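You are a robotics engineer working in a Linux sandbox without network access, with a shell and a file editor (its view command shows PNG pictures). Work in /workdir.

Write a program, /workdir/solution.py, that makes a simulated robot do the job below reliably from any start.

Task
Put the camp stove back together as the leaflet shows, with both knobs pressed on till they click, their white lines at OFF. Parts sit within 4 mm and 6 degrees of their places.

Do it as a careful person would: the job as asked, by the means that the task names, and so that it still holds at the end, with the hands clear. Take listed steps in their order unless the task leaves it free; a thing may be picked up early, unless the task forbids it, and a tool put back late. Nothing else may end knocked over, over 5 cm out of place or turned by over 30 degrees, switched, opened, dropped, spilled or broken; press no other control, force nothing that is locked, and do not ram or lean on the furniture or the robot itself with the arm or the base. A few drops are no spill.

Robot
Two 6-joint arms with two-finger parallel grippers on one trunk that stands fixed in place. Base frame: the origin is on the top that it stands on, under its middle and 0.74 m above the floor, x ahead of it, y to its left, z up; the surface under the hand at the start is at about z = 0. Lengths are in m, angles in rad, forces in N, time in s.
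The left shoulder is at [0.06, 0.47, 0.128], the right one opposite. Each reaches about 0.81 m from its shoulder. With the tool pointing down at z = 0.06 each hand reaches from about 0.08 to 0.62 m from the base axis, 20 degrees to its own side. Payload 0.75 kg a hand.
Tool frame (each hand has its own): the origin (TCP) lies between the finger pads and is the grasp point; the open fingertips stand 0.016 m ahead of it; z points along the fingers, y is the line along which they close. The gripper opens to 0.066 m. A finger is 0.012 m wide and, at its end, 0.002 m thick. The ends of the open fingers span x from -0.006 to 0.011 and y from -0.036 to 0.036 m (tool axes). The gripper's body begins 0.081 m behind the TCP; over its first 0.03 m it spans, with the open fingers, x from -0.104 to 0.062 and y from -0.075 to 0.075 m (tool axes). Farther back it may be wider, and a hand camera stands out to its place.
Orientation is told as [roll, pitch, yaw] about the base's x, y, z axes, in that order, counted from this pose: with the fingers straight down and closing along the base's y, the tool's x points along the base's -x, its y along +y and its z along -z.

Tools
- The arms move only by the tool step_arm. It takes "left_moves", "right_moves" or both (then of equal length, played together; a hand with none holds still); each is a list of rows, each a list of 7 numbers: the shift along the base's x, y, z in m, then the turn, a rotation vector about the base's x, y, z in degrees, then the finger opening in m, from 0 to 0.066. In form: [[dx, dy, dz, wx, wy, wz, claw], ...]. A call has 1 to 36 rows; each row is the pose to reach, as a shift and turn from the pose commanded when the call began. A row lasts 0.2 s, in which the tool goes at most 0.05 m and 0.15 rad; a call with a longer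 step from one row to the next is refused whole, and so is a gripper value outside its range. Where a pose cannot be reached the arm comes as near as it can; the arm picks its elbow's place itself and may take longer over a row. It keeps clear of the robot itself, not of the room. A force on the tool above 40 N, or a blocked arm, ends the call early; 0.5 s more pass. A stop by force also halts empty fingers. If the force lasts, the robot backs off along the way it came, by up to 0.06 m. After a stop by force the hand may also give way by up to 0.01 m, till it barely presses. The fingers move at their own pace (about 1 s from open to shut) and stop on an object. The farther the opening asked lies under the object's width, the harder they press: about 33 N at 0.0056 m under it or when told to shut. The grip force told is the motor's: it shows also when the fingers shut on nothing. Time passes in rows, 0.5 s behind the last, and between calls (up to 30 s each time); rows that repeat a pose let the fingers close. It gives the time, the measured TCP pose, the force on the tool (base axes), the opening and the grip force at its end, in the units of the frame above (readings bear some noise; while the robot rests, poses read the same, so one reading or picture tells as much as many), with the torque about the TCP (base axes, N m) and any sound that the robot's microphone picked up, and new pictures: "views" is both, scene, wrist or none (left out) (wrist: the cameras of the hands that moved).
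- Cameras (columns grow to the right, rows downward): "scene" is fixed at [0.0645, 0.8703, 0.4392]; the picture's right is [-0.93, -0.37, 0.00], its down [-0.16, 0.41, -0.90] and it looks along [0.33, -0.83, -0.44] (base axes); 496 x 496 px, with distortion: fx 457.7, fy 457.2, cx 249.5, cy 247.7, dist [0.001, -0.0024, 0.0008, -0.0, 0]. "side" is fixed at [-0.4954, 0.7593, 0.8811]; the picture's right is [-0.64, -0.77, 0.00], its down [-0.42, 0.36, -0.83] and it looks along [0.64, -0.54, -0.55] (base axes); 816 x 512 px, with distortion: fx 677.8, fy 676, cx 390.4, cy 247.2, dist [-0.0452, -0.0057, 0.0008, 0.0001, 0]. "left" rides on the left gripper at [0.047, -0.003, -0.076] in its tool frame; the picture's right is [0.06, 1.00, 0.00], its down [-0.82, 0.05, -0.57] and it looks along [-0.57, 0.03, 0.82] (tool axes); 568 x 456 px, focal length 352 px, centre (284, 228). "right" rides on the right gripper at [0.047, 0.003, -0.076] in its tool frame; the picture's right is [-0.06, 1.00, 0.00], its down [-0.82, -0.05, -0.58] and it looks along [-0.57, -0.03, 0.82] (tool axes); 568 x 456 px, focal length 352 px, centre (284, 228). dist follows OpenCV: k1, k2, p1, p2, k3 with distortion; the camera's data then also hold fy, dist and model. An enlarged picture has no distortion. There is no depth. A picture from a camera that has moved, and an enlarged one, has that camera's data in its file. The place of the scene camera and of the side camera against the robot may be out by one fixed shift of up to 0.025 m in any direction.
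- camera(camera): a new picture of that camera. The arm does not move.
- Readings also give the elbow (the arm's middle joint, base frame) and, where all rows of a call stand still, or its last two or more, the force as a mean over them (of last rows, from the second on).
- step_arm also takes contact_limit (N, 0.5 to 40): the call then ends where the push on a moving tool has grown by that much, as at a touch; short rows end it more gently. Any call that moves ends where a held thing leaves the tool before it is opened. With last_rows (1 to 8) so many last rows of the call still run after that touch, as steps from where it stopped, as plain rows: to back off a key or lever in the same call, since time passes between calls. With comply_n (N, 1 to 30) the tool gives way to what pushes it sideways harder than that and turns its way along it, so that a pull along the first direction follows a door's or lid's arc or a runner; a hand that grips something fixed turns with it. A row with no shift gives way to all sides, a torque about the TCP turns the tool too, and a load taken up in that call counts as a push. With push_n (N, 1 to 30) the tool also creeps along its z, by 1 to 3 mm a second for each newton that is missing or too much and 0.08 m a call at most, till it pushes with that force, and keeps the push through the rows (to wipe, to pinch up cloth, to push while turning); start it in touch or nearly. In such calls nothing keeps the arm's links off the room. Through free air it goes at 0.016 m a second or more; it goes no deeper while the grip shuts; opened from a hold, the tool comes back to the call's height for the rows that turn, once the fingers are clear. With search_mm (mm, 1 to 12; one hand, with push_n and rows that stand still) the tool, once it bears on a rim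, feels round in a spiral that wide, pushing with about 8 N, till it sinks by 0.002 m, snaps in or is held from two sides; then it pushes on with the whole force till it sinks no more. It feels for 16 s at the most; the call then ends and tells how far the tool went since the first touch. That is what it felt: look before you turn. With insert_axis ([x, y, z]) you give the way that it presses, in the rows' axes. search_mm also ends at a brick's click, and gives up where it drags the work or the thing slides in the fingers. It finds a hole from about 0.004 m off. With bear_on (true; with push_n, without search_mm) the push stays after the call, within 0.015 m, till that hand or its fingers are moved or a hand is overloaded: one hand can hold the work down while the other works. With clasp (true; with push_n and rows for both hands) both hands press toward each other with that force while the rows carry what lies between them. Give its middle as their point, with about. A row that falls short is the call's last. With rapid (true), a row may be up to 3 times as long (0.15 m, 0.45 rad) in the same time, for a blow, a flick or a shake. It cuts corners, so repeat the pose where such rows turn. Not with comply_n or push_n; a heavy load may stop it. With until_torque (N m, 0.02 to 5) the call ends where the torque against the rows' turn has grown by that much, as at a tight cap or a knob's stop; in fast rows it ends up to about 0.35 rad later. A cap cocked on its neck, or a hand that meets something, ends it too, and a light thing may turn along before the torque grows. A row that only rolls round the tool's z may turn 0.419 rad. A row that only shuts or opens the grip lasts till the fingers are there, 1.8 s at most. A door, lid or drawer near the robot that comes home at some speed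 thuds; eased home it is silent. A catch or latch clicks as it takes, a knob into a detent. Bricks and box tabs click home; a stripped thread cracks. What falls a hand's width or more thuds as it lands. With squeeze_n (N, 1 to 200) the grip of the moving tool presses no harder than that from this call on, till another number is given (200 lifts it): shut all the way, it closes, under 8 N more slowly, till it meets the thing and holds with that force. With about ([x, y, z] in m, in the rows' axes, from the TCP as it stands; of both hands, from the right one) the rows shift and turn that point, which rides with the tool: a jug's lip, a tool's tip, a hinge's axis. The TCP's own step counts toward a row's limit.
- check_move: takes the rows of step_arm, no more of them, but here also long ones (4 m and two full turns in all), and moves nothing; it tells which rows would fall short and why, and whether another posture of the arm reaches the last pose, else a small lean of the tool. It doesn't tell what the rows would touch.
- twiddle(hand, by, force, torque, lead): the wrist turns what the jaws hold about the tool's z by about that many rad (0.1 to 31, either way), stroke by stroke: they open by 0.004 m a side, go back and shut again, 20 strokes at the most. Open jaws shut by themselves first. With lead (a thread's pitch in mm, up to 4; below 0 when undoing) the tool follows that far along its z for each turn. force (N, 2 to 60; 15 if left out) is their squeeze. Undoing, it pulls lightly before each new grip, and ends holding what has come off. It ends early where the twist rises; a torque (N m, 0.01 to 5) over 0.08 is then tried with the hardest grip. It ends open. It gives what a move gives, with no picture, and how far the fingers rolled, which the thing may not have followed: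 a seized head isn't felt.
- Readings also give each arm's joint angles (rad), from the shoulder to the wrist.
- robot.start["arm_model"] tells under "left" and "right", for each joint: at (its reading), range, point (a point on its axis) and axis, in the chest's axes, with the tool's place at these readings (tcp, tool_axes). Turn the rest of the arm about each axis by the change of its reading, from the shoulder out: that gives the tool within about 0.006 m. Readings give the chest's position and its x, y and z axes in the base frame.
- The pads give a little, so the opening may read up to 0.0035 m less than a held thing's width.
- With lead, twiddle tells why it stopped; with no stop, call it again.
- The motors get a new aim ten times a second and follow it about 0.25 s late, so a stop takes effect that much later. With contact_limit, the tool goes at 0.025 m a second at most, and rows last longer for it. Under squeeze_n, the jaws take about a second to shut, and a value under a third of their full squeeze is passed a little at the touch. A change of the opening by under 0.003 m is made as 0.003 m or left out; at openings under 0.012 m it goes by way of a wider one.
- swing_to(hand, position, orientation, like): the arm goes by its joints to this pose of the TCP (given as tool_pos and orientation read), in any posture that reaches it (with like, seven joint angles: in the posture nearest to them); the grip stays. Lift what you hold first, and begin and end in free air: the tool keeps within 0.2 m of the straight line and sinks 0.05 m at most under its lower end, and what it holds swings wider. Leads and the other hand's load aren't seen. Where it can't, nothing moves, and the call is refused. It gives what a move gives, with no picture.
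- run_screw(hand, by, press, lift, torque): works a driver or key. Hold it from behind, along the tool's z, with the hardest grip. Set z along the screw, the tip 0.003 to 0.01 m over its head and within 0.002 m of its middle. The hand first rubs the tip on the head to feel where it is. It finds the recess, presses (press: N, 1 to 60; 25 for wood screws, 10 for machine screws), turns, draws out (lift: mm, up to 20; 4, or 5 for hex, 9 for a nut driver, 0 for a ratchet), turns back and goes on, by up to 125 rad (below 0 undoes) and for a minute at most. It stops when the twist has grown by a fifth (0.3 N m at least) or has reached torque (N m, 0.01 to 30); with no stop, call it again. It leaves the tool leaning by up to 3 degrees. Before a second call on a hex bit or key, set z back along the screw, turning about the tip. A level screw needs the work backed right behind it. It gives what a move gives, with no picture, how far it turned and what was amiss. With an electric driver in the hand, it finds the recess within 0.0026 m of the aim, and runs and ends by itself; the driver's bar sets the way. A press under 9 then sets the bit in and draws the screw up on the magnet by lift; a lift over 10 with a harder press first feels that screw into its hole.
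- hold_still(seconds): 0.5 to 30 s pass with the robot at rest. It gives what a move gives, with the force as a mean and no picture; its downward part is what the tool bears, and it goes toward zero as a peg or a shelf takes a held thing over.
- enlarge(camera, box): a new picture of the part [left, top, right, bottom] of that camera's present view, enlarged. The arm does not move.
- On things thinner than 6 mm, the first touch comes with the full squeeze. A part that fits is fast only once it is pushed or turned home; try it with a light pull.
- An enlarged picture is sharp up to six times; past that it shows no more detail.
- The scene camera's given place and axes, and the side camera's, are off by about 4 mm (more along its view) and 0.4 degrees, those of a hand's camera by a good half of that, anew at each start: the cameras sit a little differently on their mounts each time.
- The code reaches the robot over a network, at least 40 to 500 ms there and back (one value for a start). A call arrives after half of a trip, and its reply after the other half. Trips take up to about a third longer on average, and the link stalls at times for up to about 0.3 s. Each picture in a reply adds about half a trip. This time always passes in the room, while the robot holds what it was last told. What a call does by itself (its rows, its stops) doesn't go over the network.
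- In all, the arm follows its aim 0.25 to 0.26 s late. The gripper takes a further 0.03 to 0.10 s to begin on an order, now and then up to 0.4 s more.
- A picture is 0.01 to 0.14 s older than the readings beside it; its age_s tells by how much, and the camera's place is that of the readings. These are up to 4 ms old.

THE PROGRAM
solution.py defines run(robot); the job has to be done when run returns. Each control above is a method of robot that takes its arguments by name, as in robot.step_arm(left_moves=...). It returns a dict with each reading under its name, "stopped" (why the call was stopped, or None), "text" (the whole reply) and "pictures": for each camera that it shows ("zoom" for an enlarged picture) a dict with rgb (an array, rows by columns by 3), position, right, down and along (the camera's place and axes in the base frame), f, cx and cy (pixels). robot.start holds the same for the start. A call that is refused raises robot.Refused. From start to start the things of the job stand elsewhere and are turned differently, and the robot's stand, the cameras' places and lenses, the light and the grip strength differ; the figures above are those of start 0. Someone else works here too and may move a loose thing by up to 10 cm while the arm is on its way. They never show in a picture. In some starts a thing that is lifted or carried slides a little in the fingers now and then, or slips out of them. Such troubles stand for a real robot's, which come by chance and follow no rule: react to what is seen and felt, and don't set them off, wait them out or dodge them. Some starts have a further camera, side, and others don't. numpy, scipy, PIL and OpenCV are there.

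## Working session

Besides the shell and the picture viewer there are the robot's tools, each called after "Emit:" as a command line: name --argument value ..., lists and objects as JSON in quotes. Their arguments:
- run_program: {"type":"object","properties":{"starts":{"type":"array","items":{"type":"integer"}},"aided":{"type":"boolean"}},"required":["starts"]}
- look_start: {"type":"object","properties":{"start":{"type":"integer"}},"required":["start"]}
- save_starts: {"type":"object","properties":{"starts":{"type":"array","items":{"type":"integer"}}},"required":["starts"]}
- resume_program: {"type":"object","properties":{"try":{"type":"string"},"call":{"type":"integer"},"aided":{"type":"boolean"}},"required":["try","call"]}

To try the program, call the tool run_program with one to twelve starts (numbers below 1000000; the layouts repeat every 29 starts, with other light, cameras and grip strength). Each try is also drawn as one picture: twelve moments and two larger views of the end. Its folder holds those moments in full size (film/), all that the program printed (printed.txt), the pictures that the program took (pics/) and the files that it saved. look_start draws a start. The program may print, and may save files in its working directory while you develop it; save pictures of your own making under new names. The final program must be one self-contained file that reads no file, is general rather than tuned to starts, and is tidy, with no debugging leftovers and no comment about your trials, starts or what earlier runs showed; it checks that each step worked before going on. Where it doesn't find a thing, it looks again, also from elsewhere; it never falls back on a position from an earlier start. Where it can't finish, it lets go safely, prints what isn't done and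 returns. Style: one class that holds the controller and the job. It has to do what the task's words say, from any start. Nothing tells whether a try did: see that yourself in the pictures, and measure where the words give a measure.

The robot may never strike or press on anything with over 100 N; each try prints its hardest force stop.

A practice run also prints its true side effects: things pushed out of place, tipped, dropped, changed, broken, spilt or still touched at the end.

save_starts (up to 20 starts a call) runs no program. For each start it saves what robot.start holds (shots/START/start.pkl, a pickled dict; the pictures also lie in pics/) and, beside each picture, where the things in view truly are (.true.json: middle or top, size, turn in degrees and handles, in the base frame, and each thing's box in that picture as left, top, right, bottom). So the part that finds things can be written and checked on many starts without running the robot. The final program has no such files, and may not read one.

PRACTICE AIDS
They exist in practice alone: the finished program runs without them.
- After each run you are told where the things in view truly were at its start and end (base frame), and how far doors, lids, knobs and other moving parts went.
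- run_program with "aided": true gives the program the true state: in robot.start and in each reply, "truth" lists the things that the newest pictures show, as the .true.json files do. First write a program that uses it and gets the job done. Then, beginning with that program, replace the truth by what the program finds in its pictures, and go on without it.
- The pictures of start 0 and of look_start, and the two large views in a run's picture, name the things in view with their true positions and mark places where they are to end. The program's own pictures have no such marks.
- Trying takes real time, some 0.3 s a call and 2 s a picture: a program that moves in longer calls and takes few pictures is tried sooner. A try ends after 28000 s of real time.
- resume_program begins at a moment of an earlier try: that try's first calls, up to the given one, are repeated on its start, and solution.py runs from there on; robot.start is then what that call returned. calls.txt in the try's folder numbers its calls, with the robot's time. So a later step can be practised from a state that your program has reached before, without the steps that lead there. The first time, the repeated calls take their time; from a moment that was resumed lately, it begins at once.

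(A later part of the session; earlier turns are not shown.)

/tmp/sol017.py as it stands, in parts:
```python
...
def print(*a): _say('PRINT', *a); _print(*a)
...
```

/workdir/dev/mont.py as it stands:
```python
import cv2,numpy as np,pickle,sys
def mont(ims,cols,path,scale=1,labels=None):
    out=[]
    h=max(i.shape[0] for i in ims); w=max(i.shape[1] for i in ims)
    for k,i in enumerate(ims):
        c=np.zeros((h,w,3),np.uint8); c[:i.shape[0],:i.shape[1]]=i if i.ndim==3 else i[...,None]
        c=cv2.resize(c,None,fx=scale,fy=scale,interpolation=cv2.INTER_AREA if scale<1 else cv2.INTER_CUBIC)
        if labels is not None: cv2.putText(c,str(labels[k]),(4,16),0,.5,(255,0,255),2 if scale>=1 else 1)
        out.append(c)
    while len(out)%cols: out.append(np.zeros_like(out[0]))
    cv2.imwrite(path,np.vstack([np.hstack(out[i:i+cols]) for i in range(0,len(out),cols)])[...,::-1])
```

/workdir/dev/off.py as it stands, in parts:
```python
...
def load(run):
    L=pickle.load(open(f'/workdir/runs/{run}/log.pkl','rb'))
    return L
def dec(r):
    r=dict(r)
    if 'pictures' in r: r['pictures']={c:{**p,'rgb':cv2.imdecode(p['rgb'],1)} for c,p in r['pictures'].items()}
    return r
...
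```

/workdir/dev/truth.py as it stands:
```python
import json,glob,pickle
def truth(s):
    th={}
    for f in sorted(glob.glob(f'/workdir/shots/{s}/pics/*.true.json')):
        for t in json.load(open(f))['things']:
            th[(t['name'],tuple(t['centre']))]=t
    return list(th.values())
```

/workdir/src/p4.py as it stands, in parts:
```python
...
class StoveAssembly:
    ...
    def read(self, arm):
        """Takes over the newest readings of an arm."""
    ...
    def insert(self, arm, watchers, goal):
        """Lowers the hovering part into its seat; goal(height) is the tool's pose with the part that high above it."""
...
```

```bash
cd /workdir && cat src/p1.py
```

```text
"""Puts a two-burner camp stove back together, step by step as its leaflet shows.

Each arm serves the burner on its own side. Things are located by fitting their edges in the hand
cameras' pictures, and the same pictures of the stove calibrate each arm's joints as the job goes on.
"""
from types import SimpleNamespace as Rec

import cv2
import numpy as np
from numpy.linalg import inv, norm
from scipy.optimize import least_squares
from scipy.spatial import ConvexHull
from scipy.spatial.transform import Rotation

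MM, DEG = 0.001, np.pi / 180


# ---------------------------------------------------------------- poses

def pose(rot=None, pos=(0, 0, 0)):
    T = np.eye(4)
    if rot is not None:
        T[:3, :3] = rot
    T[:3, 3] = pos
    return T


def turn(vector):
    return cv2.Rodrigues(np.asarray(vector, float))[0]


def turn_vector(rot):
    return Rotation.from_matrix(rot).as_rotvec()


def shift(x=0.0, y=0.0, z=0.0):
    return pose(None, (x, y, z))


def spin(x=0.0, y=0.0, z=0.0):
    return pose(turn((x, y, z)))


def apply(T, points):
    return np.asarray(points) @ T[:3, :3].T + T[:3, 3]


def unit(v):
    return v / np.maximum(norm(v, axis=-1, keepdims=True), 1e-12)


def nudge(T, x):
    """T moved by x: a turn about its own origin and a shift, both in its own axes."""
    return T @ pose(turn(x[:3]), x[3:])


def gap(A, B):
    """The x for which nudge(A, x) is B."""
    D = inv(A) @ B
    return np.r_[turn_vector(D[:3, :3]), D[:3, 3]]


def slopes(T, moved, count):
    """How a pose moved(x) departs from T, in the terms of nudge, with each of count small numbers x."""
    return np.array([gap(T, moved(x)) for x in 1e-5 * np.eye(count)]).T / 1e-5


def tilt(T):
    return np.arccos(np.clip(T[2, 2], -1, 1))


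def heading(T):
    return np.arctan2(T[1, 0] - T[0, 1], T[0, 0] + T[1, 1])


DOWN = spin(y=np.pi)


# ---------------------------------------------------------------- solids

def lathe(profile, at=(0, 0), cue=None, inner=True):
    """A solid of revolution about z from its (radius, height) outline in mm.

    cue tells what sets its outline off from the background; with inner, its other edges show as well."""
    profile, at = np.array(profile, float) * MM, np.array([*at, 0.0]) * MM
    around = np.linspace(0, 2 * np.pi, 20, endpoint=False)
    corners = np.array([(r * np.cos(a), r * np.sin(a), z) for r, z in profile for a in around]) + at
    return Rec(profile=profile, at=at, corners=corners, cue=cue, inner=inner)


def hull(corners, cue=None, inner=True):
    """A convex solid from its corners in mm."""
    h = ConvexHull(np.array(corners, float) * MM)
    creases = [np.intersect1d(h.simplices[i], h.simplices[j]) for i, row in enumerate(h.neighbors) for j in row
               if i < j and h.equations[i, :3] @ h.equations[j, :3] < 0.99]
    return Rec(profile=None, corners=h.points, planes=np.unique(h.equations.round(9), axis=0),
               creases=h.points[np.array(creases)], cue=cue, inner=inner)


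def block(xs, ys, zs, cue=None, inner=True):
    return hull([(x, y, z) for x in xs for y in ys for z in zs], cue, inner)


def first_hit(shape, eye, rays):
    """How far along each unit ray from eye a list of solids begins (inf where it is missed)."""
    near = np.full(len(rays), np.inf)
    rays = np.where(abs(rays) < 1e-9, 1e-9, rays)
    for s in shape:
        if s.profile is None:
            rate = s.planes[:, :3] @ rays.T + 1e-12
            t = -(s.planes[:, :3] @ eye + s.planes[:, 3])[:, None] / rate
            enter, leave = np.where(rate < 0, t, -np.inf).max(0), np.where(rate > 0, t, np.inf).min(0)
            near = np.where((enter < leave) & (enter > 0), np.minimum(near, enter), near)
            continue
        o = eye - s.at
        r, z = s.profile.T[..., None]
        mid = np.array([0, 0, (z.min() + z.max()) / 2]) - o
        k = np.flatnonzero(mid @ mid - (rays @ mid) ** 2 < r.max() ** 2 + np.ptp(z) ** 2 / 4)
        d, dr = rays[k], r[1:] - r[:-1]
        t0, t1 = (z[:-1] - o[2]) / d[:, 2], (z[1:] - z[:-1]) / d[:, 2]
        dd, od = (d[:, :2] ** 2).sum(1), d[:, :2] @ o[:2]
        qa = dd * t1 ** 2 - dr ** 2
        qb = t1 * (od + t0 * dd) - r[:-1] * dr
        qc = o[:2] @ o[:2] + 2 * t0 * od + t0 ** 2 * dd - r[:-1] ** 2
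        with np.errstate(invalid='ignore', divide='ignore'):
            root = np.sqrt(qb ** 2 - qa * qc)
            for u in ((-qb - root) / qa, (-qb + root) / qa):
                t = t0 + u * t1
                near[k] = np.minimum(near[k], np.where((u >= 0) & (u <= 1) & (t > 0), t, np.inf).min(0))
    return near


def segment(a, b, step):
    """Points and tangents along a straight edge."""
    n = max(1, int(norm(b - a) / step))
    return np.c_[a + (np.arange(n)[:, None] + 0.5) / n * (b - a), np.tile(unit(b - a), (n, 1))]


def sharp_edges(s, step):
    """Points and tangents along the sharp edges of a solid."""
    known = vars(s).setdefault('edges', {})
    if step not in known:
        if s.profile is None:
            known[step] = np.vstack([segment(a, b, step) for a, b in s.creases])
        else:
            known[step] = np.array([(*(s.at + (r * np.cos(a), r * np.sin(a), z)), -np.sin(a), np.cos(a), 0)
                                    for r, z in np.unique(s.profile[s.profile[:, 0] > 0], axis=0)
                                    for a in np.arange(0, 2 * np.pi, min(step / r, 0.4))])
    return known[step]


def flanks(s, eye, step):
    """Points and tangents along the lines where a round solid curves out of sight from eye."""
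    lines = []
    if s.profile is not None:
        o = eye - s.at
        for (r0, z0), (r1, z1) in zip(s.profile[:-1], s.profile[1:]):
            if abs(z1 - z0) < 2 * MM:
                continue
            c = (r0 + (r1 - r0) * (o[2] - z0) / (z1 - z0)) / max(norm(o[:2]), 1e-9)
            for a in np.arctan2(o[1], o[0]) + np.arccos(c) * np.array([-1, 1]) if abs(c) < 1 else ():
                way = np.array([np.cos(a), np.sin(a), 0])
                lines.append(segment(s.at + r0 * way + (0, 0, z0), s.at + r1 * way + (0, 0, z1), step))
    return lines


def visible_edges(pic, shape, T, step):
    """The edge points that show in a picture of a shape whose pose in the camera's frame is T."""
    eye = inv(T)[:3, 3]
    lines = [(i, line) for i, s in enumerate(shape) if s.cue for line in [sharp_edges(s, step), *flanks(s, eye, step)]]
    edges = np.vstack([line for _, line in lines])
    owner = np.concatenate([np.full(len(line), i) for i, line in lines])
    free = unhidden(pic, apply(T, edges[:, :3]))
    P, tangent, owner = edges[free, :3], edges[free, 3:], owner[free]
    across = unit(np.cross(P - eye, tangent))
    beside = np.vstack([P + 0.05 * MM * across, P - 0.05 * MM * across]) - eye
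    a, b = first_hit(shape, eye, unit(beside)).reshape(2, -1) - norm(P - eye, axis=1)
    outline = np.maximum(a, b) > 1.5 * MM
    k = (abs(np.minimum(a, b)) < 1.2 * MM) & (outline | np.array([s.inner for s in shape])[owner])
    across *= np.where(a > b, 1, -1)[:, None]
    return Rec(P=P[k], tangent=tangent[k], across=across[k], outline=outline[k], owner=owner[k])


# ---------------------------------------------------------------- fitting shapes to pictures

def project(pic, points):
    """Pixels of points given in the camera's frame."""
    return points[..., :2] / np.maximum(points[..., 2:], 1e-3) * pic.f + pic.centre


def on_level(pic, cam, pixels, height):
    """Where the lines of sight through pixels meet a level plane."""
    rays = np.c_[(pixels - pic.centre) / pic.f, np.ones(len(pixels))] @ cam[:3, :3].T
    return cam[:3, 3] + rays * (height - cam[2, 3]) / np.minimum(rays[:, 2:], -0.05)


def unhidden(pic, points):
    """Which of the points, given in the camera's frame, fall on a usable part of the picture."""
    u, v = np.clip(project(pic, points), 0, np.array(pic.hidden.shape[::-1]) - 1).round().astype(int).T
    return (pic.hidden[v, u] == 0) & (points[:, 2] > 0.02)


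def covered(pic, things, margin=3):
    """The picture with the outlines of things, each a shape and its camera-frame pose, marked as hidden."""
    mask = np.zeros_like(pic.hidden)
    for shape, T in things:
        for s in shape:
            points = apply(T, s.corners)
            points = points[points[:, 2] > 5 * MM]
            if len(points) > 2:
                cv2.fillConvexPoly(mask, cv2.convexHull(project(pic, points).round().astype(np.int32)), 1)
    return Rec(**{**vars(pic), 'hidden': pic.hidden | cv2.dilate(mask, np.ones((2 * margin + 1,) * 2))})


CUES = {'dark': (-1 / 3, -1 / 3, -1 / 3), 'brass': (0.6, 0.6, -1.2), 'red': (1, -0.5, -0.5),
        'green': (-1.4, 0.6, 0), 'white': (0, 0.5, 0.5)}


def match_edges(pic, shape, T, reach, step):
    """For each visible edge point of a shape, the best edge in the picture within reach pixels, with a weight."""
    e = visible_edges(pic, shape, T, step)
    if not len(e.P):
        return None
    uv = project(pic, apply(T, e.P))
    along = unit(project(pic, apply(T, e.P + 1e-4 * e.tangent)) - uv)
    e.normal = np.c_[along[:, 1], -along[:, 0]]
    e.normal *= np.sign(((project(pic, apply(T, e.P + 1e-4 * e.across)) - uv) * e.normal).sum(1))[:, None]
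    s = np.arange(-reach - 1.5, reach + 1.6, 0.5)
    grid = uv[:, None] + s[:, None] * e.normal[:, None]
    strip = sum(cv2.remap(pic.smooth, (grid + k * along[:, None]).astype(np.float32), None, cv2.INTER_LINEAR,
                          borderMode=cv2.BORDER_REPLICATE) for k in (-1, 0, 1)) / 3
    fall = strip[:, :-4] - strip[:, 4:]
    strength = np.sqrt(np.einsum('ijk,ijk->ij', fall, fall) / 3)
    cues = np.array([solid.cue or '' for solid in shape])[e.owner]
    for cue in CUES.keys() & set(cues):
        k = e.outline & (cues == cue)
        strength[k] = fall[k] @ np.array(CUES[cue], np.float32)
    strength /= strip.mean((1, 2))[:, None] + 15
    a, b, c, s = strength[:, :-2], strength[:, 1:-1], strength[:, 2:], s[3:-3]
    merit = np.where((b >= a) & (b > c) & (b > 0), np.sqrt(abs(b)) * np.exp(-0.5 * (s / reach) ** 2), 0)
    best = np.arange(len(b)), merit.argmax(1)
    a, b, c, found = a[best], b[best], c[best], merit[best] > 0
    e.weight = np.clip((b - 0.02) / 0.12, 0, 1) * found
    e.target = uv + (found * (s[best[1]] + 0.25 * (a - c) / np.minimum(a - 2 * b + c, -1e-6)))[:, None] * e.normal
    return e


def fit_shape(views, shape, T, doubt, reaches=(10, 6, 3, 2), expected=None, step=1.5 * MM):
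    """Refines the pose T of a shape on the edges in views, a list of (picture, camera pose).

    doubt is the covariance of the expected pose (T, if none is given), in the terms of nudge. The result tells
    which share of the shape's outline (support) and how many edge points in all (count) were found again."""
    expected, trust = T if expected is None else expected, inv(doubt)
    fit = Rec(T=T, doubt=doubt, support=0.0, count=0.0, total=0, edges=[])
    for reach in reaches:
        found = [(pic, inv(cam), match_edges(pic, shape, inv(cam) @ fit.T, reach, step)) for pic, cam in views]
        fit.edges = [entry for entry in found if entry[2]]
        if not fit.edges:
            return fit
        for scale in (reach / 2, reach / 3, max(reach / 5, 0.5)):
            H, g = trust, -trust @ gap(expected, fit.T)
            for pic, world, e in fit.edges:
                C = world @ fit.T
                Q = apply(C, e.P)
                e.error = ((e.target - project(pic, Q)) * e.normal).sum(1)
                pull = np.c_[e.normal, -(e.normal * Q[:, :2]).sum(1) / Q[:, 2]] * (pic.f / Q[:, 2:]) @ C[:3, :3]
                J = np.c_[np.cross(e.P, pull), pull]
                w = e.weight / (1 + (e.error / scale) ** 2) ** 2
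                H, g = H + J.T @ (J * w[:, None]), g + J.T @ (w * e.error)
            fit.T = nudge(fit.T, np.linalg.solve(H, g))
    good = np.concatenate([e.weight * (abs(e.error) < 1.0) for _, _, e in fit.edges])
    outline = np.concatenate([e.outline for _, _, e in fit.edges])
    fit.doubt, fit.count, fit.total = inv(H), good.sum(), len(good)
    fit.support = good[outline].sum() / max(outline.sum(), 1)
    return fit


def spread(turns, shifts):
    """A covariance for nudge from standard deviations in degrees and mm."""
    return np.diag(np.r_[np.ones(3) * turns * DEG, np.ones(3) * shifts * MM] ** 2)
```

```bash
cd /workdir && cat src/p2.py
```

```text
# ---------------------------------------------------------------- the stove, its parts and the hand (sizes in mm)

PLATE_HEIGHT, BOARD_HEIGHT = 60 * MM, 8 * MM
BURNER, SPINDLE, SLOT, LEG = (25, 98), (-98, 98), (16.7, 194), 66
SIDES = (1, -1)
CORNERS = [(i, j) for i in SIDES for j in SIDES]

SOCKETS = [lathe([(5.2, 0), (5.2, 4), (6.8, 5.7), (8.4, 5.7), (8.4, 0)],
                 (BURNER[0] + i * LEG, s * BURNER[1] + j * LEG), 'dark', False) for s in SIDES for i, j in CORNERS]
JETS = [lathe([(0, 22), (4.8, 22), (6, 19), (6, 10)], (BURNER[0], s * BURNER[1]), 'brass', False) for s in SIDES]
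SPINDLES = [lathe([(0, 12), (3.2, 12), (4, 10.5), (4, 0)], (SPINDLE[0], s * SPINDLE[1]), 'brass', False) for s in SIDES]
BOSSES = [lathe([(6, 10), (14.5, 10), (16, 6), (16, 0)], (BURNER[0], s * BURNER[1]), 'any', False) for s in SIDES]
POSTS = [block((SLOT[0] + i * 74, SLOT[0] + i * 88.4), (j * SLOT[1] - 5.2, j * SLOT[1] + 5.2), (0, 35), 'any', False)
         for i, j in CORNERS]
STOVE = SOCKETS + JETS + SPINDLES + BOSSES + POSTS

DRIP_RING = [lathe([(17, 0), (17, 1.9), (55.4, 4.6), (58.3, 18), (60, 18), (56.6, 3), (17, 0)], cue='any')]
BASE = [lathe([(6.7, 0), (6.7, 10.1), (8, 12.6), (18.7, 12.6), (18.7, 18), (19.7, 19), (24, 19), (24, 0), (6.7, 0)],
              cue='any')]
FLAME_RING = [lathe([(13.9, 0), (13.7, 16), (14.7, 17), (26.4, 17), (27, 16.2), (27, 6.2), (17, 6), (17, 0), (13.9, 0)],
                    cue='brass')]
DISC = [lathe([(0, 15), (26.5, 15), (28.5, 12.65), (28.5, 6.15), (12, 6), (12, 0), (0, 0)], cue='dark')]
SUPPORT = ([lathe([(0, 58), (3.75, 58), (3.75, 3), (2, 0), (0, 0)], (i * LEG, j * LEG), 'dark', False) for i, j in CORNERS]
           + [block((-LEG, LEG), (y - 2.9, y + 2.9), z, 'dark', False)
              for y, z in ((-LEG, (45.5, 58)), (LEG, (45.5, 58)), (0, (55.4, 68)))]
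           + [block((x - 2.9, x + 2.9), (-LEG, LEG), z, 'dark', False)
              for x, z in ((-LEG, (45.5, 58)), (LEG, (45.5, 58)), (0, (55.4, 68)))])
KNOB = [lathe([(0, 13), (17.9, 13), (17.9, 0), (0, 0)], cue='red'),
        hull([(i * x, j * y, z) for i, j in CORNERS for x, y, z in ((16.7, 5.6, 12), (16.7, 5.6, 22), (14.7, 3.6, 25))],
             'red', False),
        block((1.75, 16), (-1.75, 1.75), (24.8, 25.2), 'any')]
SHIELD = [hull([(i * (73 + 12 * np.cos(a)), j * 1.5, 47.5 + k * (35.5 + 12 * np.sin(a)))
                for i, j in CORNERS for k in SIDES for a in np.linspace(0, np.pi / 2, 5)], 'green', False)]

PAD = np.array([3, 0, 13]) * MM  # where the fingertips bear on what they hold
BLADE = [(8, 0, 16), (-1.7, 0, 16), (8, 2.5, 16), (-1.7, 2.5, 16),
         (21.6, 6.7, -50), (-25.7, 6.7, -50), (24.6, 20.7, -50), (-25.7, 20.7, -50)]


def fingers(opening):
    """The two blades and their two roots in the tool's frame."""
    half = opening / MM / 2
    return ([hull([(x, s * (half + y), z) for x, y, z in BLADE], 'dark', False) for s in SIDES]
            + [block((-25.7, 26), (s * (half + 4.5), s * (half + 42)), (-68, -45)) for s in SIDES])


def hand(opening):
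    """The fingers, the gripper's body, its bracket, its camera and the wrist."""
    return fingers(opening) + [block((-30, 30), (-75, 75), (-111, -60)), block((-104, -30), (-25, 25), (-160, -95)),
                               block((30, 62), (-22, 22), (-90, -66)), block((-30, 30), (-30, 30), (-220, -111))]


# What stands round the work, in the stove's frame: the walls, the stove's body and the leaflet.
WALLS = [block((380, 900), (-900, 900), (-100, 900)), block((-900, 900), (-900, -605), (-100, 900))]
FIXTURES = WALLS + [block((-130, 130), (-210, 210), (-60, 0)),
                    hull([(x, s * 228, z) for s in SIDES for x, z in ((145, -60), (295, 210), (360, 210), (360, -60))])]
FOOT = [hull([(r * np.cos(a), r * np.sin(a), z) for a in np.arange(12) * np.pi / 6 for z in (-20, top)])
        for r, top in ((118, 75), (95, 130), (75, 200))]


def cloud(shape):
    return np.vstack([np.vstack([s.corners, sharp_edges(s, 8 * MM)[:, :3]]) if s.profile is None else s.corners for s in shape])


def distance(shape, points):
    """About how far the nearest of the points lies outside a shape of convex solids (below 0: inside)."""
    return min((s.planes[:, :3] @ points.T + s.planes[:, 3:]).max(0).min() for s in shape) if len(points) else np.inf


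# ---------------------------------------------------------------- kinematics

JOINTS = [0, 1, 3, 4, 5, 6]
WAIST_LIMIT = 1.37  # beyond this the arm meets the trunk


def chain(arm, q):
    """The tool's pose at the joint angles q, with each joint's axis and a point on it."""
    rot, pos, axes, points = np.eye(3), np.zeros(3), [], []
    for axis, point, angle in zip(arm.axes, arm.points, q - arm.zero):
        axes.append(rot @ axis)
        points.append(rot @ point + pos)
        rot = rot @ turn(axis * angle)
        pos = points[-1] - rot @ point
    return pose(rot, pos) @ arm.home, np.array(axes), np.array(points)


def joints_for(arm, T, q):
    """The joint angles next to q at which the tool reads as T; None if there are none."""
    for _ in range(30):
        now, axes, points = chain(arm, q)
        error = np.r_[T[:3, 3] - now[:3, 3], cv2.Rodrigues(T[:3, :3] @ now[:3, :3].T)[0].ravel()]
        if abs(error).max() < 2e-5:
            return q
        J = np.c_[np.cross(axes, now[:3, 3] - points), axes].T
        move = np.linalg.solve(J.T @ J + 1e-5 * np.eye(6), J.T @ error)
        q = q + move * min(1, 0.6 / abs(move).max())
    return None


# What is estimated for each arm: 6 joint offsets, sag of shoulder and elbow, tilt and height of the stand,
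# turn and shift of the hand, and the stove's x, y and heading.
STATE_DOUBT = np.r_[np.array([1.2, 1.2, 1.2, 3, 3, 3]) * DEG, 0.02, 0.02, 0.1 * DEG, 0.1 * DEG, 4 * MM,
                    [0.3 * DEG] * 3, [0.7 * MM] * 3, 0.1, 0.1, 5 * DEG]
STATE_DRIFT = np.r_[[0.01 * DEG] * 6, [0] * 5, [0.02 * DEG] * 3, [0.05 * MM] * 3, 0.05 * MM, 0.05 * MM, 0.01 * DEG]
HAND, PLACE = slice(11, 17), slice(17, 20)


def joint_errors(arm, q, x):
    T, _, points = chain(arm, q)
    return x[:6] + np.r_[0, x[6:8] * (norm(T[:2, 3] - points[1:3, :2], axis=1) - 0.35), 0, 0, 0]


def stand(x):
    return pose(turn((x[8], x[9], 0)), (0, 0, x[10]))


def true_tool(arm, q, state=None):
    """Where the tool really is when the joints read q."""
    x = arm.state if state is None else state
    return nudge(stand(x) @ chain(arm, q + joint_errors(arm, q, x))[0], x[HAND])


def stretch(arm, T):
    """How far the wrist is from the shoulder with the tool at T."""
    return norm(T[:3, 3] - arm.hand_length * T[:3, 2] - arm.points[1])


def elbow_corner(arm, T):
    """The far corner of the upper arm with the tool at T."""
    reach = T[:3, 3] - arm.hand_length * T[:3, 2] - arm.points[1]
    angle = np.arctan2(reach[2], norm(reach[:2])) + np.arccos(min(norm(reach) / arm.length, 1)) + 11.3 * DEG
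    return arm.points[1] + 0.3 * np.r_[np.cos(angle) * unit(reach[:2]), np.sin(angle)]


def aim(arm, T, q=None):
    """The joint readings that really put the tool at T, elbow up; None if the arm can't get there."""
    if stretch(arm, T) > arm.length - 2 * MM:
        return None
    if q is None:
        wrist = T[:2, 3] - arm.hand_length * T[:2, 2] - arm.points[0, :2]
        swing = np.angle((wrist @ (1, 1j)) / ((arm.points[4, :2] - arm.points[0, :2]) @ (1, 1j)))
        q = np.array([arm.zero[0] + swing * arm.axes[0, 2], 0, 1.4, 0, 1.6, 0])
        q[5] = heading(inv(chain(arm, q)[0]) @ T) * np.sign(arm.axes[5] @ arm.home[:3, 2])
    q = joints_for(arm, inv(stand(arm.state)) @ T @ inv(nudge(np.eye(4), arm.state[HAND])), q)
    if q is None:
        return None
    q = q - joint_errors(arm, q, arm.state)
    return q if ((q > arm.limits[0] + 0.06) & (q < arm.limits[1] - 0.06)).all() else None


def stove_pose(state):
    x, y, angle = state[PLACE]
    return shift(x, y, PLATE_HEIGHT) @ spin(z=angle)


def dark_spots(pic):
    """Pixels of the small dark things in a picture."""
    grey = pic.smooth.max(2)
    around = cv2.morphologyEx(grey, cv2.MORPH_CLOSE, np.ones((35, 35)))
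    _, _, boxes, _ = cv2.connectedComponentsWithStats(((grey < 0.6 * around) & (pic.hidden == 0)).astype(np.uint8))
    return np.array([(x + w / 2, y + h / 2) for x, y, w, h, area in boxes[1:]
                     if 40 < area < 2000 and 0.5 < w / h < 2 and area > 0.35 * w * h]).reshape(-1, 2)


def stove_guesses(pic, cam):
    """Camera-frame poses of the stove at which its sockets fall on dark spots of the picture, the best first."""
    pixels = dark_spots(pic)
    sockets = np.array([s.at + (0, 0, 4 * MM) for s in SOCKETS])
    spots, marks = on_level(pic, cam, pixels, PLATE_HEIGHT)[:, :2] @ (1, 1j), sockets[:, :2] @ (1, 1j)
    matches = {}
    for a, b in zip(*np.triu_indices(len(spots), 1)):
        for i, j in zip(*np.nonzero(1 - np.eye(len(marks)))):
            scale = (spots[b] - spots[a]) / (marks[j] - marks[i])
            if abs(scale - 1) < 0.25:
                miss = abs((spots[a] + scale * (marks - marks[i]))[:, None] - spots)
                pairs = tuple((k, miss[k].argmin()) for k in np.flatnonzero(miss.min(1) < 12 * MM))
                if len(pairs) > 2:
                    origin = spots[a] - scale * marks[i]
                    matches[pairs] = shift(origin.real, origin.imag, PLATE_HEIGHT) @ spin(z=np.angle(scale))
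    guesses = []
    for pairs in sorted(matches, key=len, reverse=True)[:8]:
        k, m = np.array(pairs).T
        start = inv(cam) @ matches[pairs]
        errors = lambda x: np.r_[(project(pic, apply(nudge(start, x), sockets[k])) - pixels[m]).ravel(),
                                 x[:3] / (4 * DEG), x[3:] / (20 * MM)]
        guesses.append(nudge(start, least_squares(errors, np.zeros(6), loss='soft_l1', x_scale=0.01).x))
    return guesses
```

```bash
cd /workdir && python - <<'E'
import sys,pickle,cv2,numpy as np
sys.path.insert(0,'/workdir/dev')
from mont import mont
L=pickle.load(open('runs/020_start37/log.pkl','rb')); ims=[];lab=[]
for i in list(range(7,17))+[397,399,401,403,405,407,409]:
    p=L[i][2].get('pictures',{}).get('left')
    if p: ims.append(cv2.imdecode(p['rgb'],1)); lab.append(str(i))
mont(ims,4,'/tmp/a.png',.75,lab)
E
```

```text
(no output)
```

View /tmp/a.png

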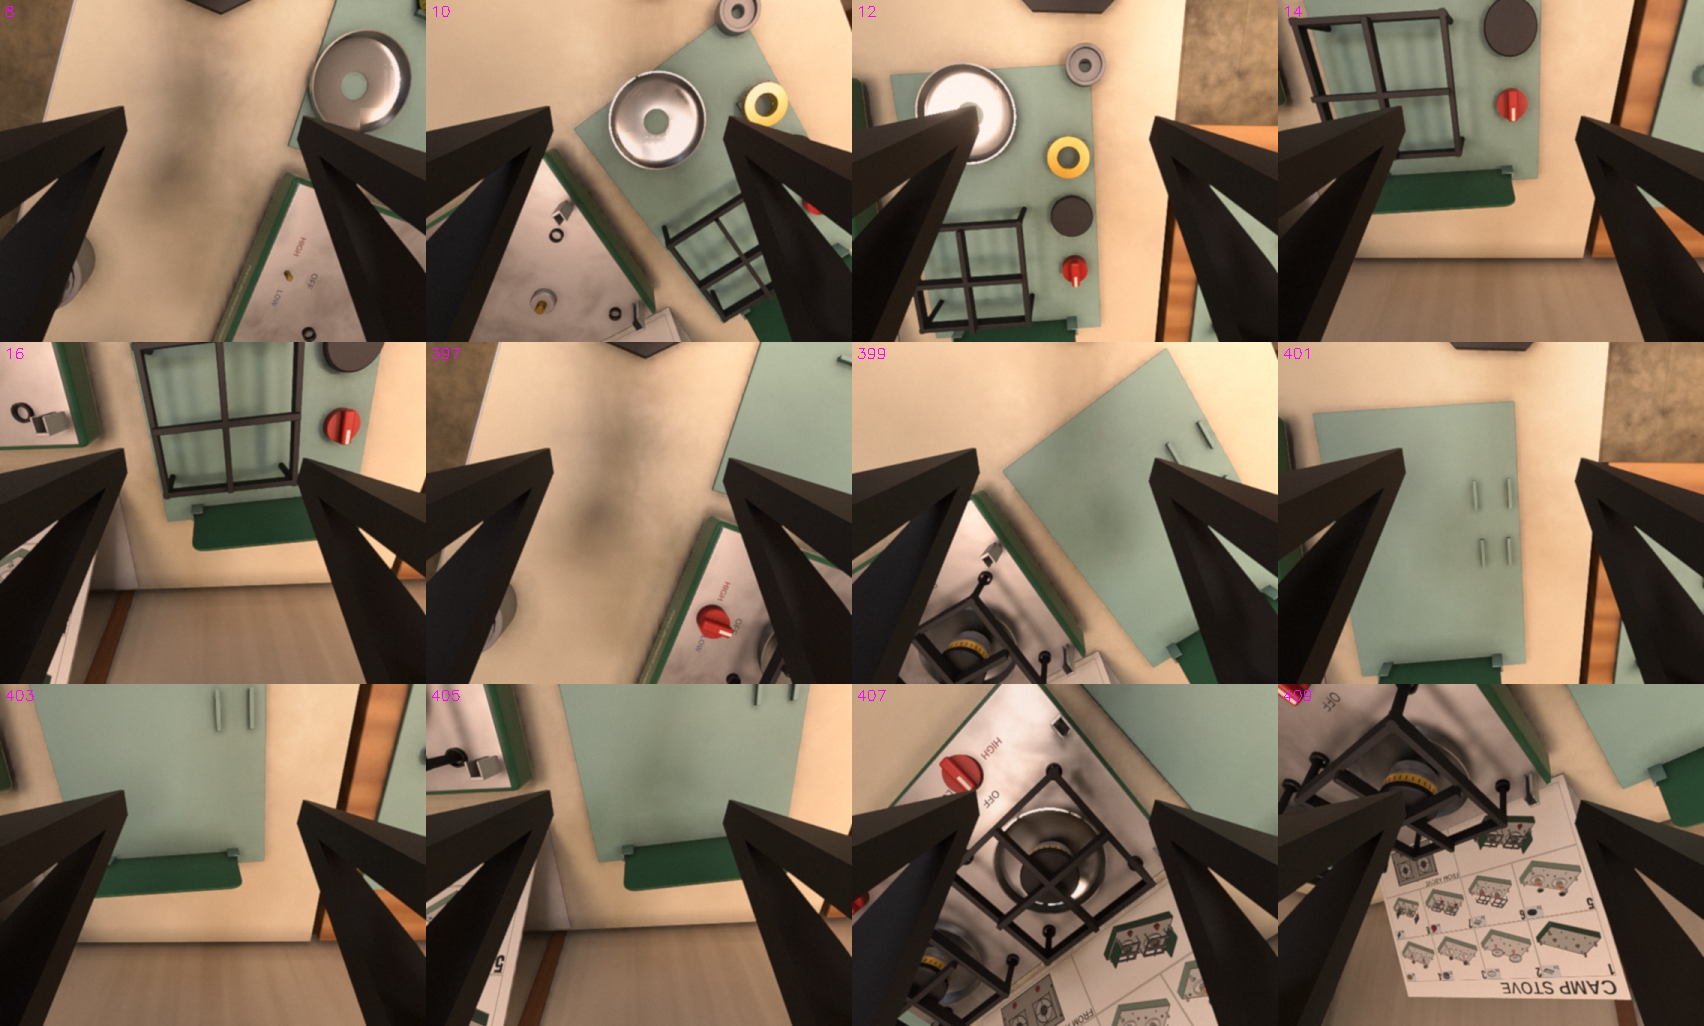

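```bash
cd /workdir && cat > /tmp/c.py <<'E'
exec(open('/workdir/dev/off.py').read())
import re
for run in sorted(os.listdir('runs')):
    if run[:3] not in ('008','016','017','020'): continue
    try: L=load(run)
    except Exception: continue
    for cam in ('left','right'):
        if run[:3]=='008': r=L[-1][1] 
        else: r=dec(L[16][2])
        if cam not in r.get('pictures',{}): continue
        im=cv2.GaussianBlur(r['pictures'][cam]['rgb'].astype(np.float32),(0,0),1.5)+8
        px=im.reshape(-1,3); bright=px[px.sum(1)>np.percentile(px.sum(1),50)]
        gr=im[...,1]/im[...,0]; k=gr>np.percentile(gr,98.5)
        m=np.median(im[k],0); w=np.median(bright,0); mean=px.mean(0)
        print(run,cam,'green',m.round(),'g/r %.2f g/b %.2f'%(m[1]/m[0],m[1]/m[2]),'| bright g/r %.2f g/b %.2f'%(w[1]/w[0],w[1]/w[2]),'| mean g/r %.2f g/b %.2f'%(mean[1]/mean[0],mean[1]/mean[2]), '| rel %.2f'%(m[1]/m[0]/(mean[1]/mean[0])))
E
python /tmp/c.py
```

```text
008_start13 left green [45. 73. 53.] g/r 1.61 g/b 1.38 | bright g/r 1.04 g/b 1.14 | mean g/r 0.95 g/b 1.15 | rel 1.69
008_start13 right green [28. 50. 37.] g/r 1.77 g/b 1.36 | bright g/r 0.93 g/b 1.15 | mean g/r 0.98 g/b 1.10 | rel 1.81
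008_start15 left green [45. 77. 56.] g/r 1.72 g/b 1.38 | bright g/r 0.99 g/b 1.21 | mean g/r 0.94 g/b 1.21 | rel 1.83
008_start15 right green [47. 59. 42.] g/r 1.25 g/b 1.40 | bright g/r 0.91 g/b 1.10 | mean g/r 0.94 g/b 1.13 | rel 1.33
008_start18 left green [ 59. 106.  74.] g/r 1.80 g/b 1.43 | bright g/r 0.91 g/b 1.21 | mean g/r 0.95 g/b 1.18 | rel 1.89
008_start18 right green [53. 74. 51.] g/r 1.41 g/b 1.46 | bright g/r 0.86 g/b 1.22 | mean g/r 0.94 g/b 1.14 | rel 1.50
008_start2 left green [38. 69. 49.] g/r 1.80 g/b 1.41 | bright g/r 1.03 g/b 1.17 | mean g/r 0.99 g/b 1.17 | rel 1.81
008_start2 right green [32. 62. 46.] g/r 1.93 g/b 1.36 | bright g/r 0.97 g/b 1.19 | mean g/r 1.03 g/b 1.12 | rel 1.86
008_start22 left green [37. 68. 52.] g/r 1.83 g/b 1.32 | bright g/r 1.07 g/b 1.08 | mean g/r 1.02 g/b 1.09 | rel 1.79
008_start22 right green [37. 63. 45.] g/r 1.69 g/b 1.40 | bright g/r 0.86 g/b 1.17 | mean g/r 0.92 g/b 1.12 | rel 1.83
008_start25 left green [54. 92. 68.] g/r 1.72 g/b 1.36 | bright g/r 0.96 g/b 1.08 | mean g/r 0.96 g/b 1.09 | rel 1.79
008_start25 right green [37. 69. 52.] g/r 1.86 g/b 1.34 | bright g/r 0.90 g/b 1.13 | mean g/r 0.98 g/b 1.08 | rel 1.89
008_start28 left green [52. 90. 70.] g/r 1.74 g/b 1.30 | bright g/r 0.94 g/b 1.13 | mean g/r 0.95 g/b 1.11 | rel 1.83
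008_start28 right green [37. 70. 54.] g/r 1.88 g/b 1.30 | bright g/r 0.98 g/b 1.14 | mean g/r 0.99 g/b 1.09 | rel 1.90
008_start4 left green [42. 65. 48.] g/r 1.56 g/b 1.37 | bright g/r 1.04 g/b 1.14 | mean g/r 1.00 g/b 1.12 | rel 1.57
008_start4 right green [31. 53. 37.] g/r 1.68 g/b 1.43 | bright g/r 0.96 g/b 1.20 | mean g/r 0.95 g/b 1.17 | rel 1.77
008_start5 left green [ 55. 100.  74.] g/r 1.83 g/b 1.35 | bright g/r 1.06 g/b 1.08 | mean g/r 1.02 g/b 1.09 | rel 1.79
008_start5 right green [37. 68. 52.] g/r 1.82 g/b 1.29 | bright g/r 0.99 g/b 1.09 | mean g/r 1.03 g/b 1.04 | rel 1.77
008_start6 left green [43. 73. 52.] g/r 1.68 g/b 1.39 | bright g/r 0.97 g/b 1.15 | mean g/r 0.97 g/b 1.13 | rel 1.73
008_start6 right green [34. 58. 39.] g/r 1.70 g/b 1.47 | bright g/r 0.96 g/b 1.22 | mean g/r 0.95 g/b 1.18 | rel 1.79
008_start7 left green [43. 79. 59.] g/r 1.85 g/b 1.33 | bright g/r 1.03 g/b 1.17 | mean g/r 1.00 g/b 1.15 | rel 1.84
008_start7 right green [39. 64. 49.] g/r 1.63 g/b 1.30 | bright g/r 0.91 g/b 1.21 | mean g/r 0.98 g/b 1.11 | rel 1.67
008_start9 left green [42. 79. 57.] g/r 1.85 g/b 1.38 | bright g/r 1.01 g/b 1.12 | mean g/r 1.02 g/b 1.13 | rel 1.82
008_start9 right green [37. 70. 51.] g/r 1.87 g/b 1.37 | bright g/r 0.97 g/b 1.15 | mean g/r 1.03 g/b 1.09 | rel 1.82
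016_start0 left green [45. 74. 54.] g/r 1.65 g/b 1.37 | bright g/r 0.99 g/b 1.16 | mean g/r 0.94 g/b 1.19 | rel 1.76
016_start0 right green [31. 59. 44.] g/r 1.88 g/b 1.34 | bright g/r 1.02 g/b 1.14 | mean g/r 0.98 g/b 1.13 | rel 1.91
016_start2 left green [39. 69. 49.] g/r 1.78 g/b 1.42 | bright g/r 0.96 g/b 1.21 | mean g/r 0.97 g/b 1.22 | rel 1.83
016_start2 right green [29. 58. 42.] g/r 1.97 g/b 1.37 | bright g/r 0.97 g/b 1.20 | mean g/r 1.01 g/b 1.18 | rel 1.94
016_start4 left green [31. 55. 39.] g/r 1.77 g/b 1.39 | bright g/r 1.09 g/b 1.13 | mean g/r 0.99 g/b 1.16 | rel 1.79
016_start4 right green [37. 63. 43.] g/r 1.68 g/b 1.45 | bright g/r 0.90 g/b 1.23 | mean g/r 0.93 g/b 1.23 | rel 1.81
016_start7 left green [48. 86. 65.] g/r 1.79 g/b 1.33 | bright g/r 0.99 g/b 1.15 | mean g/r 0.98 g/b 1.18 | rel 1.82
016_start7 right green [32. 58. 45.] g/r 1.81 g/b 1.30 | bright g/r 0.93 g/b 1.15 | mean g/r 0.96 g/b 1.14 | rel 1.88
017_start0 left green [45. 75. 54.] g/r 1.65 g/b 1.37 | bright g/r 0.99 g/b 1.15 | mean g/r 0.93 g/b 1.20 | rel 1.76
017_start0 right green [32. 59. 44.] g/r 1.87 g/b 1.34 | bright g/r 1.02 g/b 1.15 | mean g/r 0.98 g/b 1.13 | rel 1.91
017_start11 left green [39. 61. 43.] g/r 1.57 g/b 1.42 | bright g/r 0.91 g/b 1.21 | mean g/r 0.93 g/b 1.22 | rel 1.69
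017_start11 right green [41. 69. 48.] g/r 1.66 g/b 1.44 | bright g/r 0.92 g/b 1.21 | mean g/r 0.91 g/b 1.22 | rel 1.81
017_start12 left green [37. 65. 49.] g/r 1.74 g/b 1.32 | bright g/r 0.95 g/b 1.15 | mean g/r 0.97 g/b 1.16 | rel 1.79
017_start12 right green [39. 69. 50.] g/r 1.77 g/b 1.38 | bright g/r 0.91 g/b 1.21 | mean g/r 0.94 g/b 1.21 | rel 1.88
017_start2 left green [39. 70. 49.] g/r 1.78 g/b 1.42 | bright g/r 0.96 g/b 1.21 | mean g/r 0.97 g/b 1.22 | rel 1.84
017_start2 right green [29. 58. 42.] g/r 1.96 g/b 1.37 | bright g/r 0.97 g/b 1.20 | mean g/r 1.01 g/b 1.18 | rel 1.94
017_start20 left green [47. 74. 55.] g/r 1.56 g/b 1.34 | bright g/r 1.07 g/b 1.15 | mean g/r 0.95 g/b 1.19 | rel 1.64
017_start20 right green [41. 63. 43.] g/r 1.54 g/b 1.46 | bright g/r 0.92 g/b 1.27 | mean g/r 0.88 g/b 1.28 | rel 1.75
017_start28 left green [52. 87. 67.] g/r 1.68 g/b 1.31 | bright g/r 0.92 g/b 1.13 | mean g/r 0.92 g/b 1.15 | rel 1.82
017_start28 right green [40. 72. 56.] g/r 1.82 g/b 1.29 | bright g/r 0.93 g/b 1.14 | mean g/r 0.96 g/b 1.14 | rel 1.89
017_start6 left green [45. 75. 53.] g/r 1.68 g/b 1.42 | bright g/r 0.92 g/b 1.17 | mean g/r 0.96 g/b 1.18 | rel 1.75
017_start6 right green [31. 53. 36.] g/r 1.71 g/b 1.48 | bright g/r 0.88 g/b 1.25 | mean g/r 0.93 g/b 1.24 | rel 1.84
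017_start7 left green [48. 86. 65.] g/r 1.79 g/b 1.33 | bright g/r 0.98 g/b 1.15 | mean g/r 0.98 g/b 1.18 | rel 1.82
017_start7 right green [32. 58. 44.] g/r 1.79 g/b 1.30 | bright g/r 0.93 g/b 1.15 | mean g/r 0.96 g/b 1.14 | rel 1.87
020_start2 left green [39. 69. 49.] g/r 1.78 g/b 1.42 | bright g/r 0.95 g/b 1.21 | mean g/r 0.97 g/b 1.22 | rel 1.84
020_start2 right green [29. 58. 42.] g/r 1.97 g/b 1.37 | bright g/r 0.96 g/b 1.20 | mean g/r 1.01 g/b 1.18 | rel 1.95
020_start28 left green [52. 87. 67.] g/r 1.69 g/b 1.31 | bright g/r 0.93 g/b 1.13 | mean g/r 0.92 g/b 1.15 | rel 1.83
020_start28 right green [40. 72. 56.] g/r 1.82 g/b 1.29 | bright g/r 0.93 g/b 1.14 | mean g/r 0.96 g/b 1.14 | rel 1.89
020_start32 left green [37. 63. 47.] g/r 1.70 g/b 1.34 | bright g/r 0.95 g/b 1.15 | mean g/r 0.94 g/b 1.18 | rel 1.81
020_start32 right green [31. 54. 39.] g/r 1.77 g/b 1.39 | bright g/r 0.89 g/b 1.20 | mean g/r 0.94 g/b 1.20 | rel 1.88
020_start37 left green [41. 61. 43.] g/r 1.49 g/b 1.43 | bright g/r 0.89 g/b 1.23 | mean g/r 0.86 g/b 1.22 | rel 1.72
020_start37 right green [31. 52. 39.] g/r 1.70 g/b 1.35 | bright g/r 0.91 g/b 1.17 | mean g/r 0.91 g/b 1.18 | rel 1.86
020_start39 left green [38. 66. 46.] g/r 1.73 g/b 1.44 | bright g/r 0.93 g/b 1.20 | mean g/r 0.96 g/b 1.21 | rel 1.81
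020_start39 right green [36. 64. 45.] g/r 1.80 g/b 1.42 | bright g/r 0.90 g/b 1.21 | mean g/r 0.95 g/b 1.16 | rel 1.89
020_start43 left green [36. 63. 46.] g/r 1.72 g/b 1.37 | bright g/r 0.94 g/b 1.14 | mean g/r 0.95 g/b 1.17 | rel 1.81
020_start43 right green [39. 69. 52.] g/r 1.75 g/b 1.34 | bright g/r 0.93 g/b 1.18 | mean g/r 0.95 g/b 1.16 | rel 1.84
020_start45 left green [49. 81. 56.] g/r 1.64 g/b 1.44 | bright g/r 0.91 g/b 1.21 | mean g/r 0.92 g/b 1.24 | rel 1.79
020_start45 right green [37. 67. 48.] g/r 1.83 g/b 1.39 | bright g/r 0.95 g/b 1.19 | mean g/r 0.97 g/b 1.18 | rel 1.88
020_start46 left green [45. 74. 56.] g/r 1.63 g/b 1.31 | bright g/r 0.87 g/b 1.15 | mean g/r 0.91 g/b 1.17 | rel 1.80
020_start46 right green [37. 64. 49.] g/r 1.71 g/b 1.30 | bright g/r 0.89 g/b 1.18 | mean g/r 0.93 g/b 1.15 | rel 1.83
```

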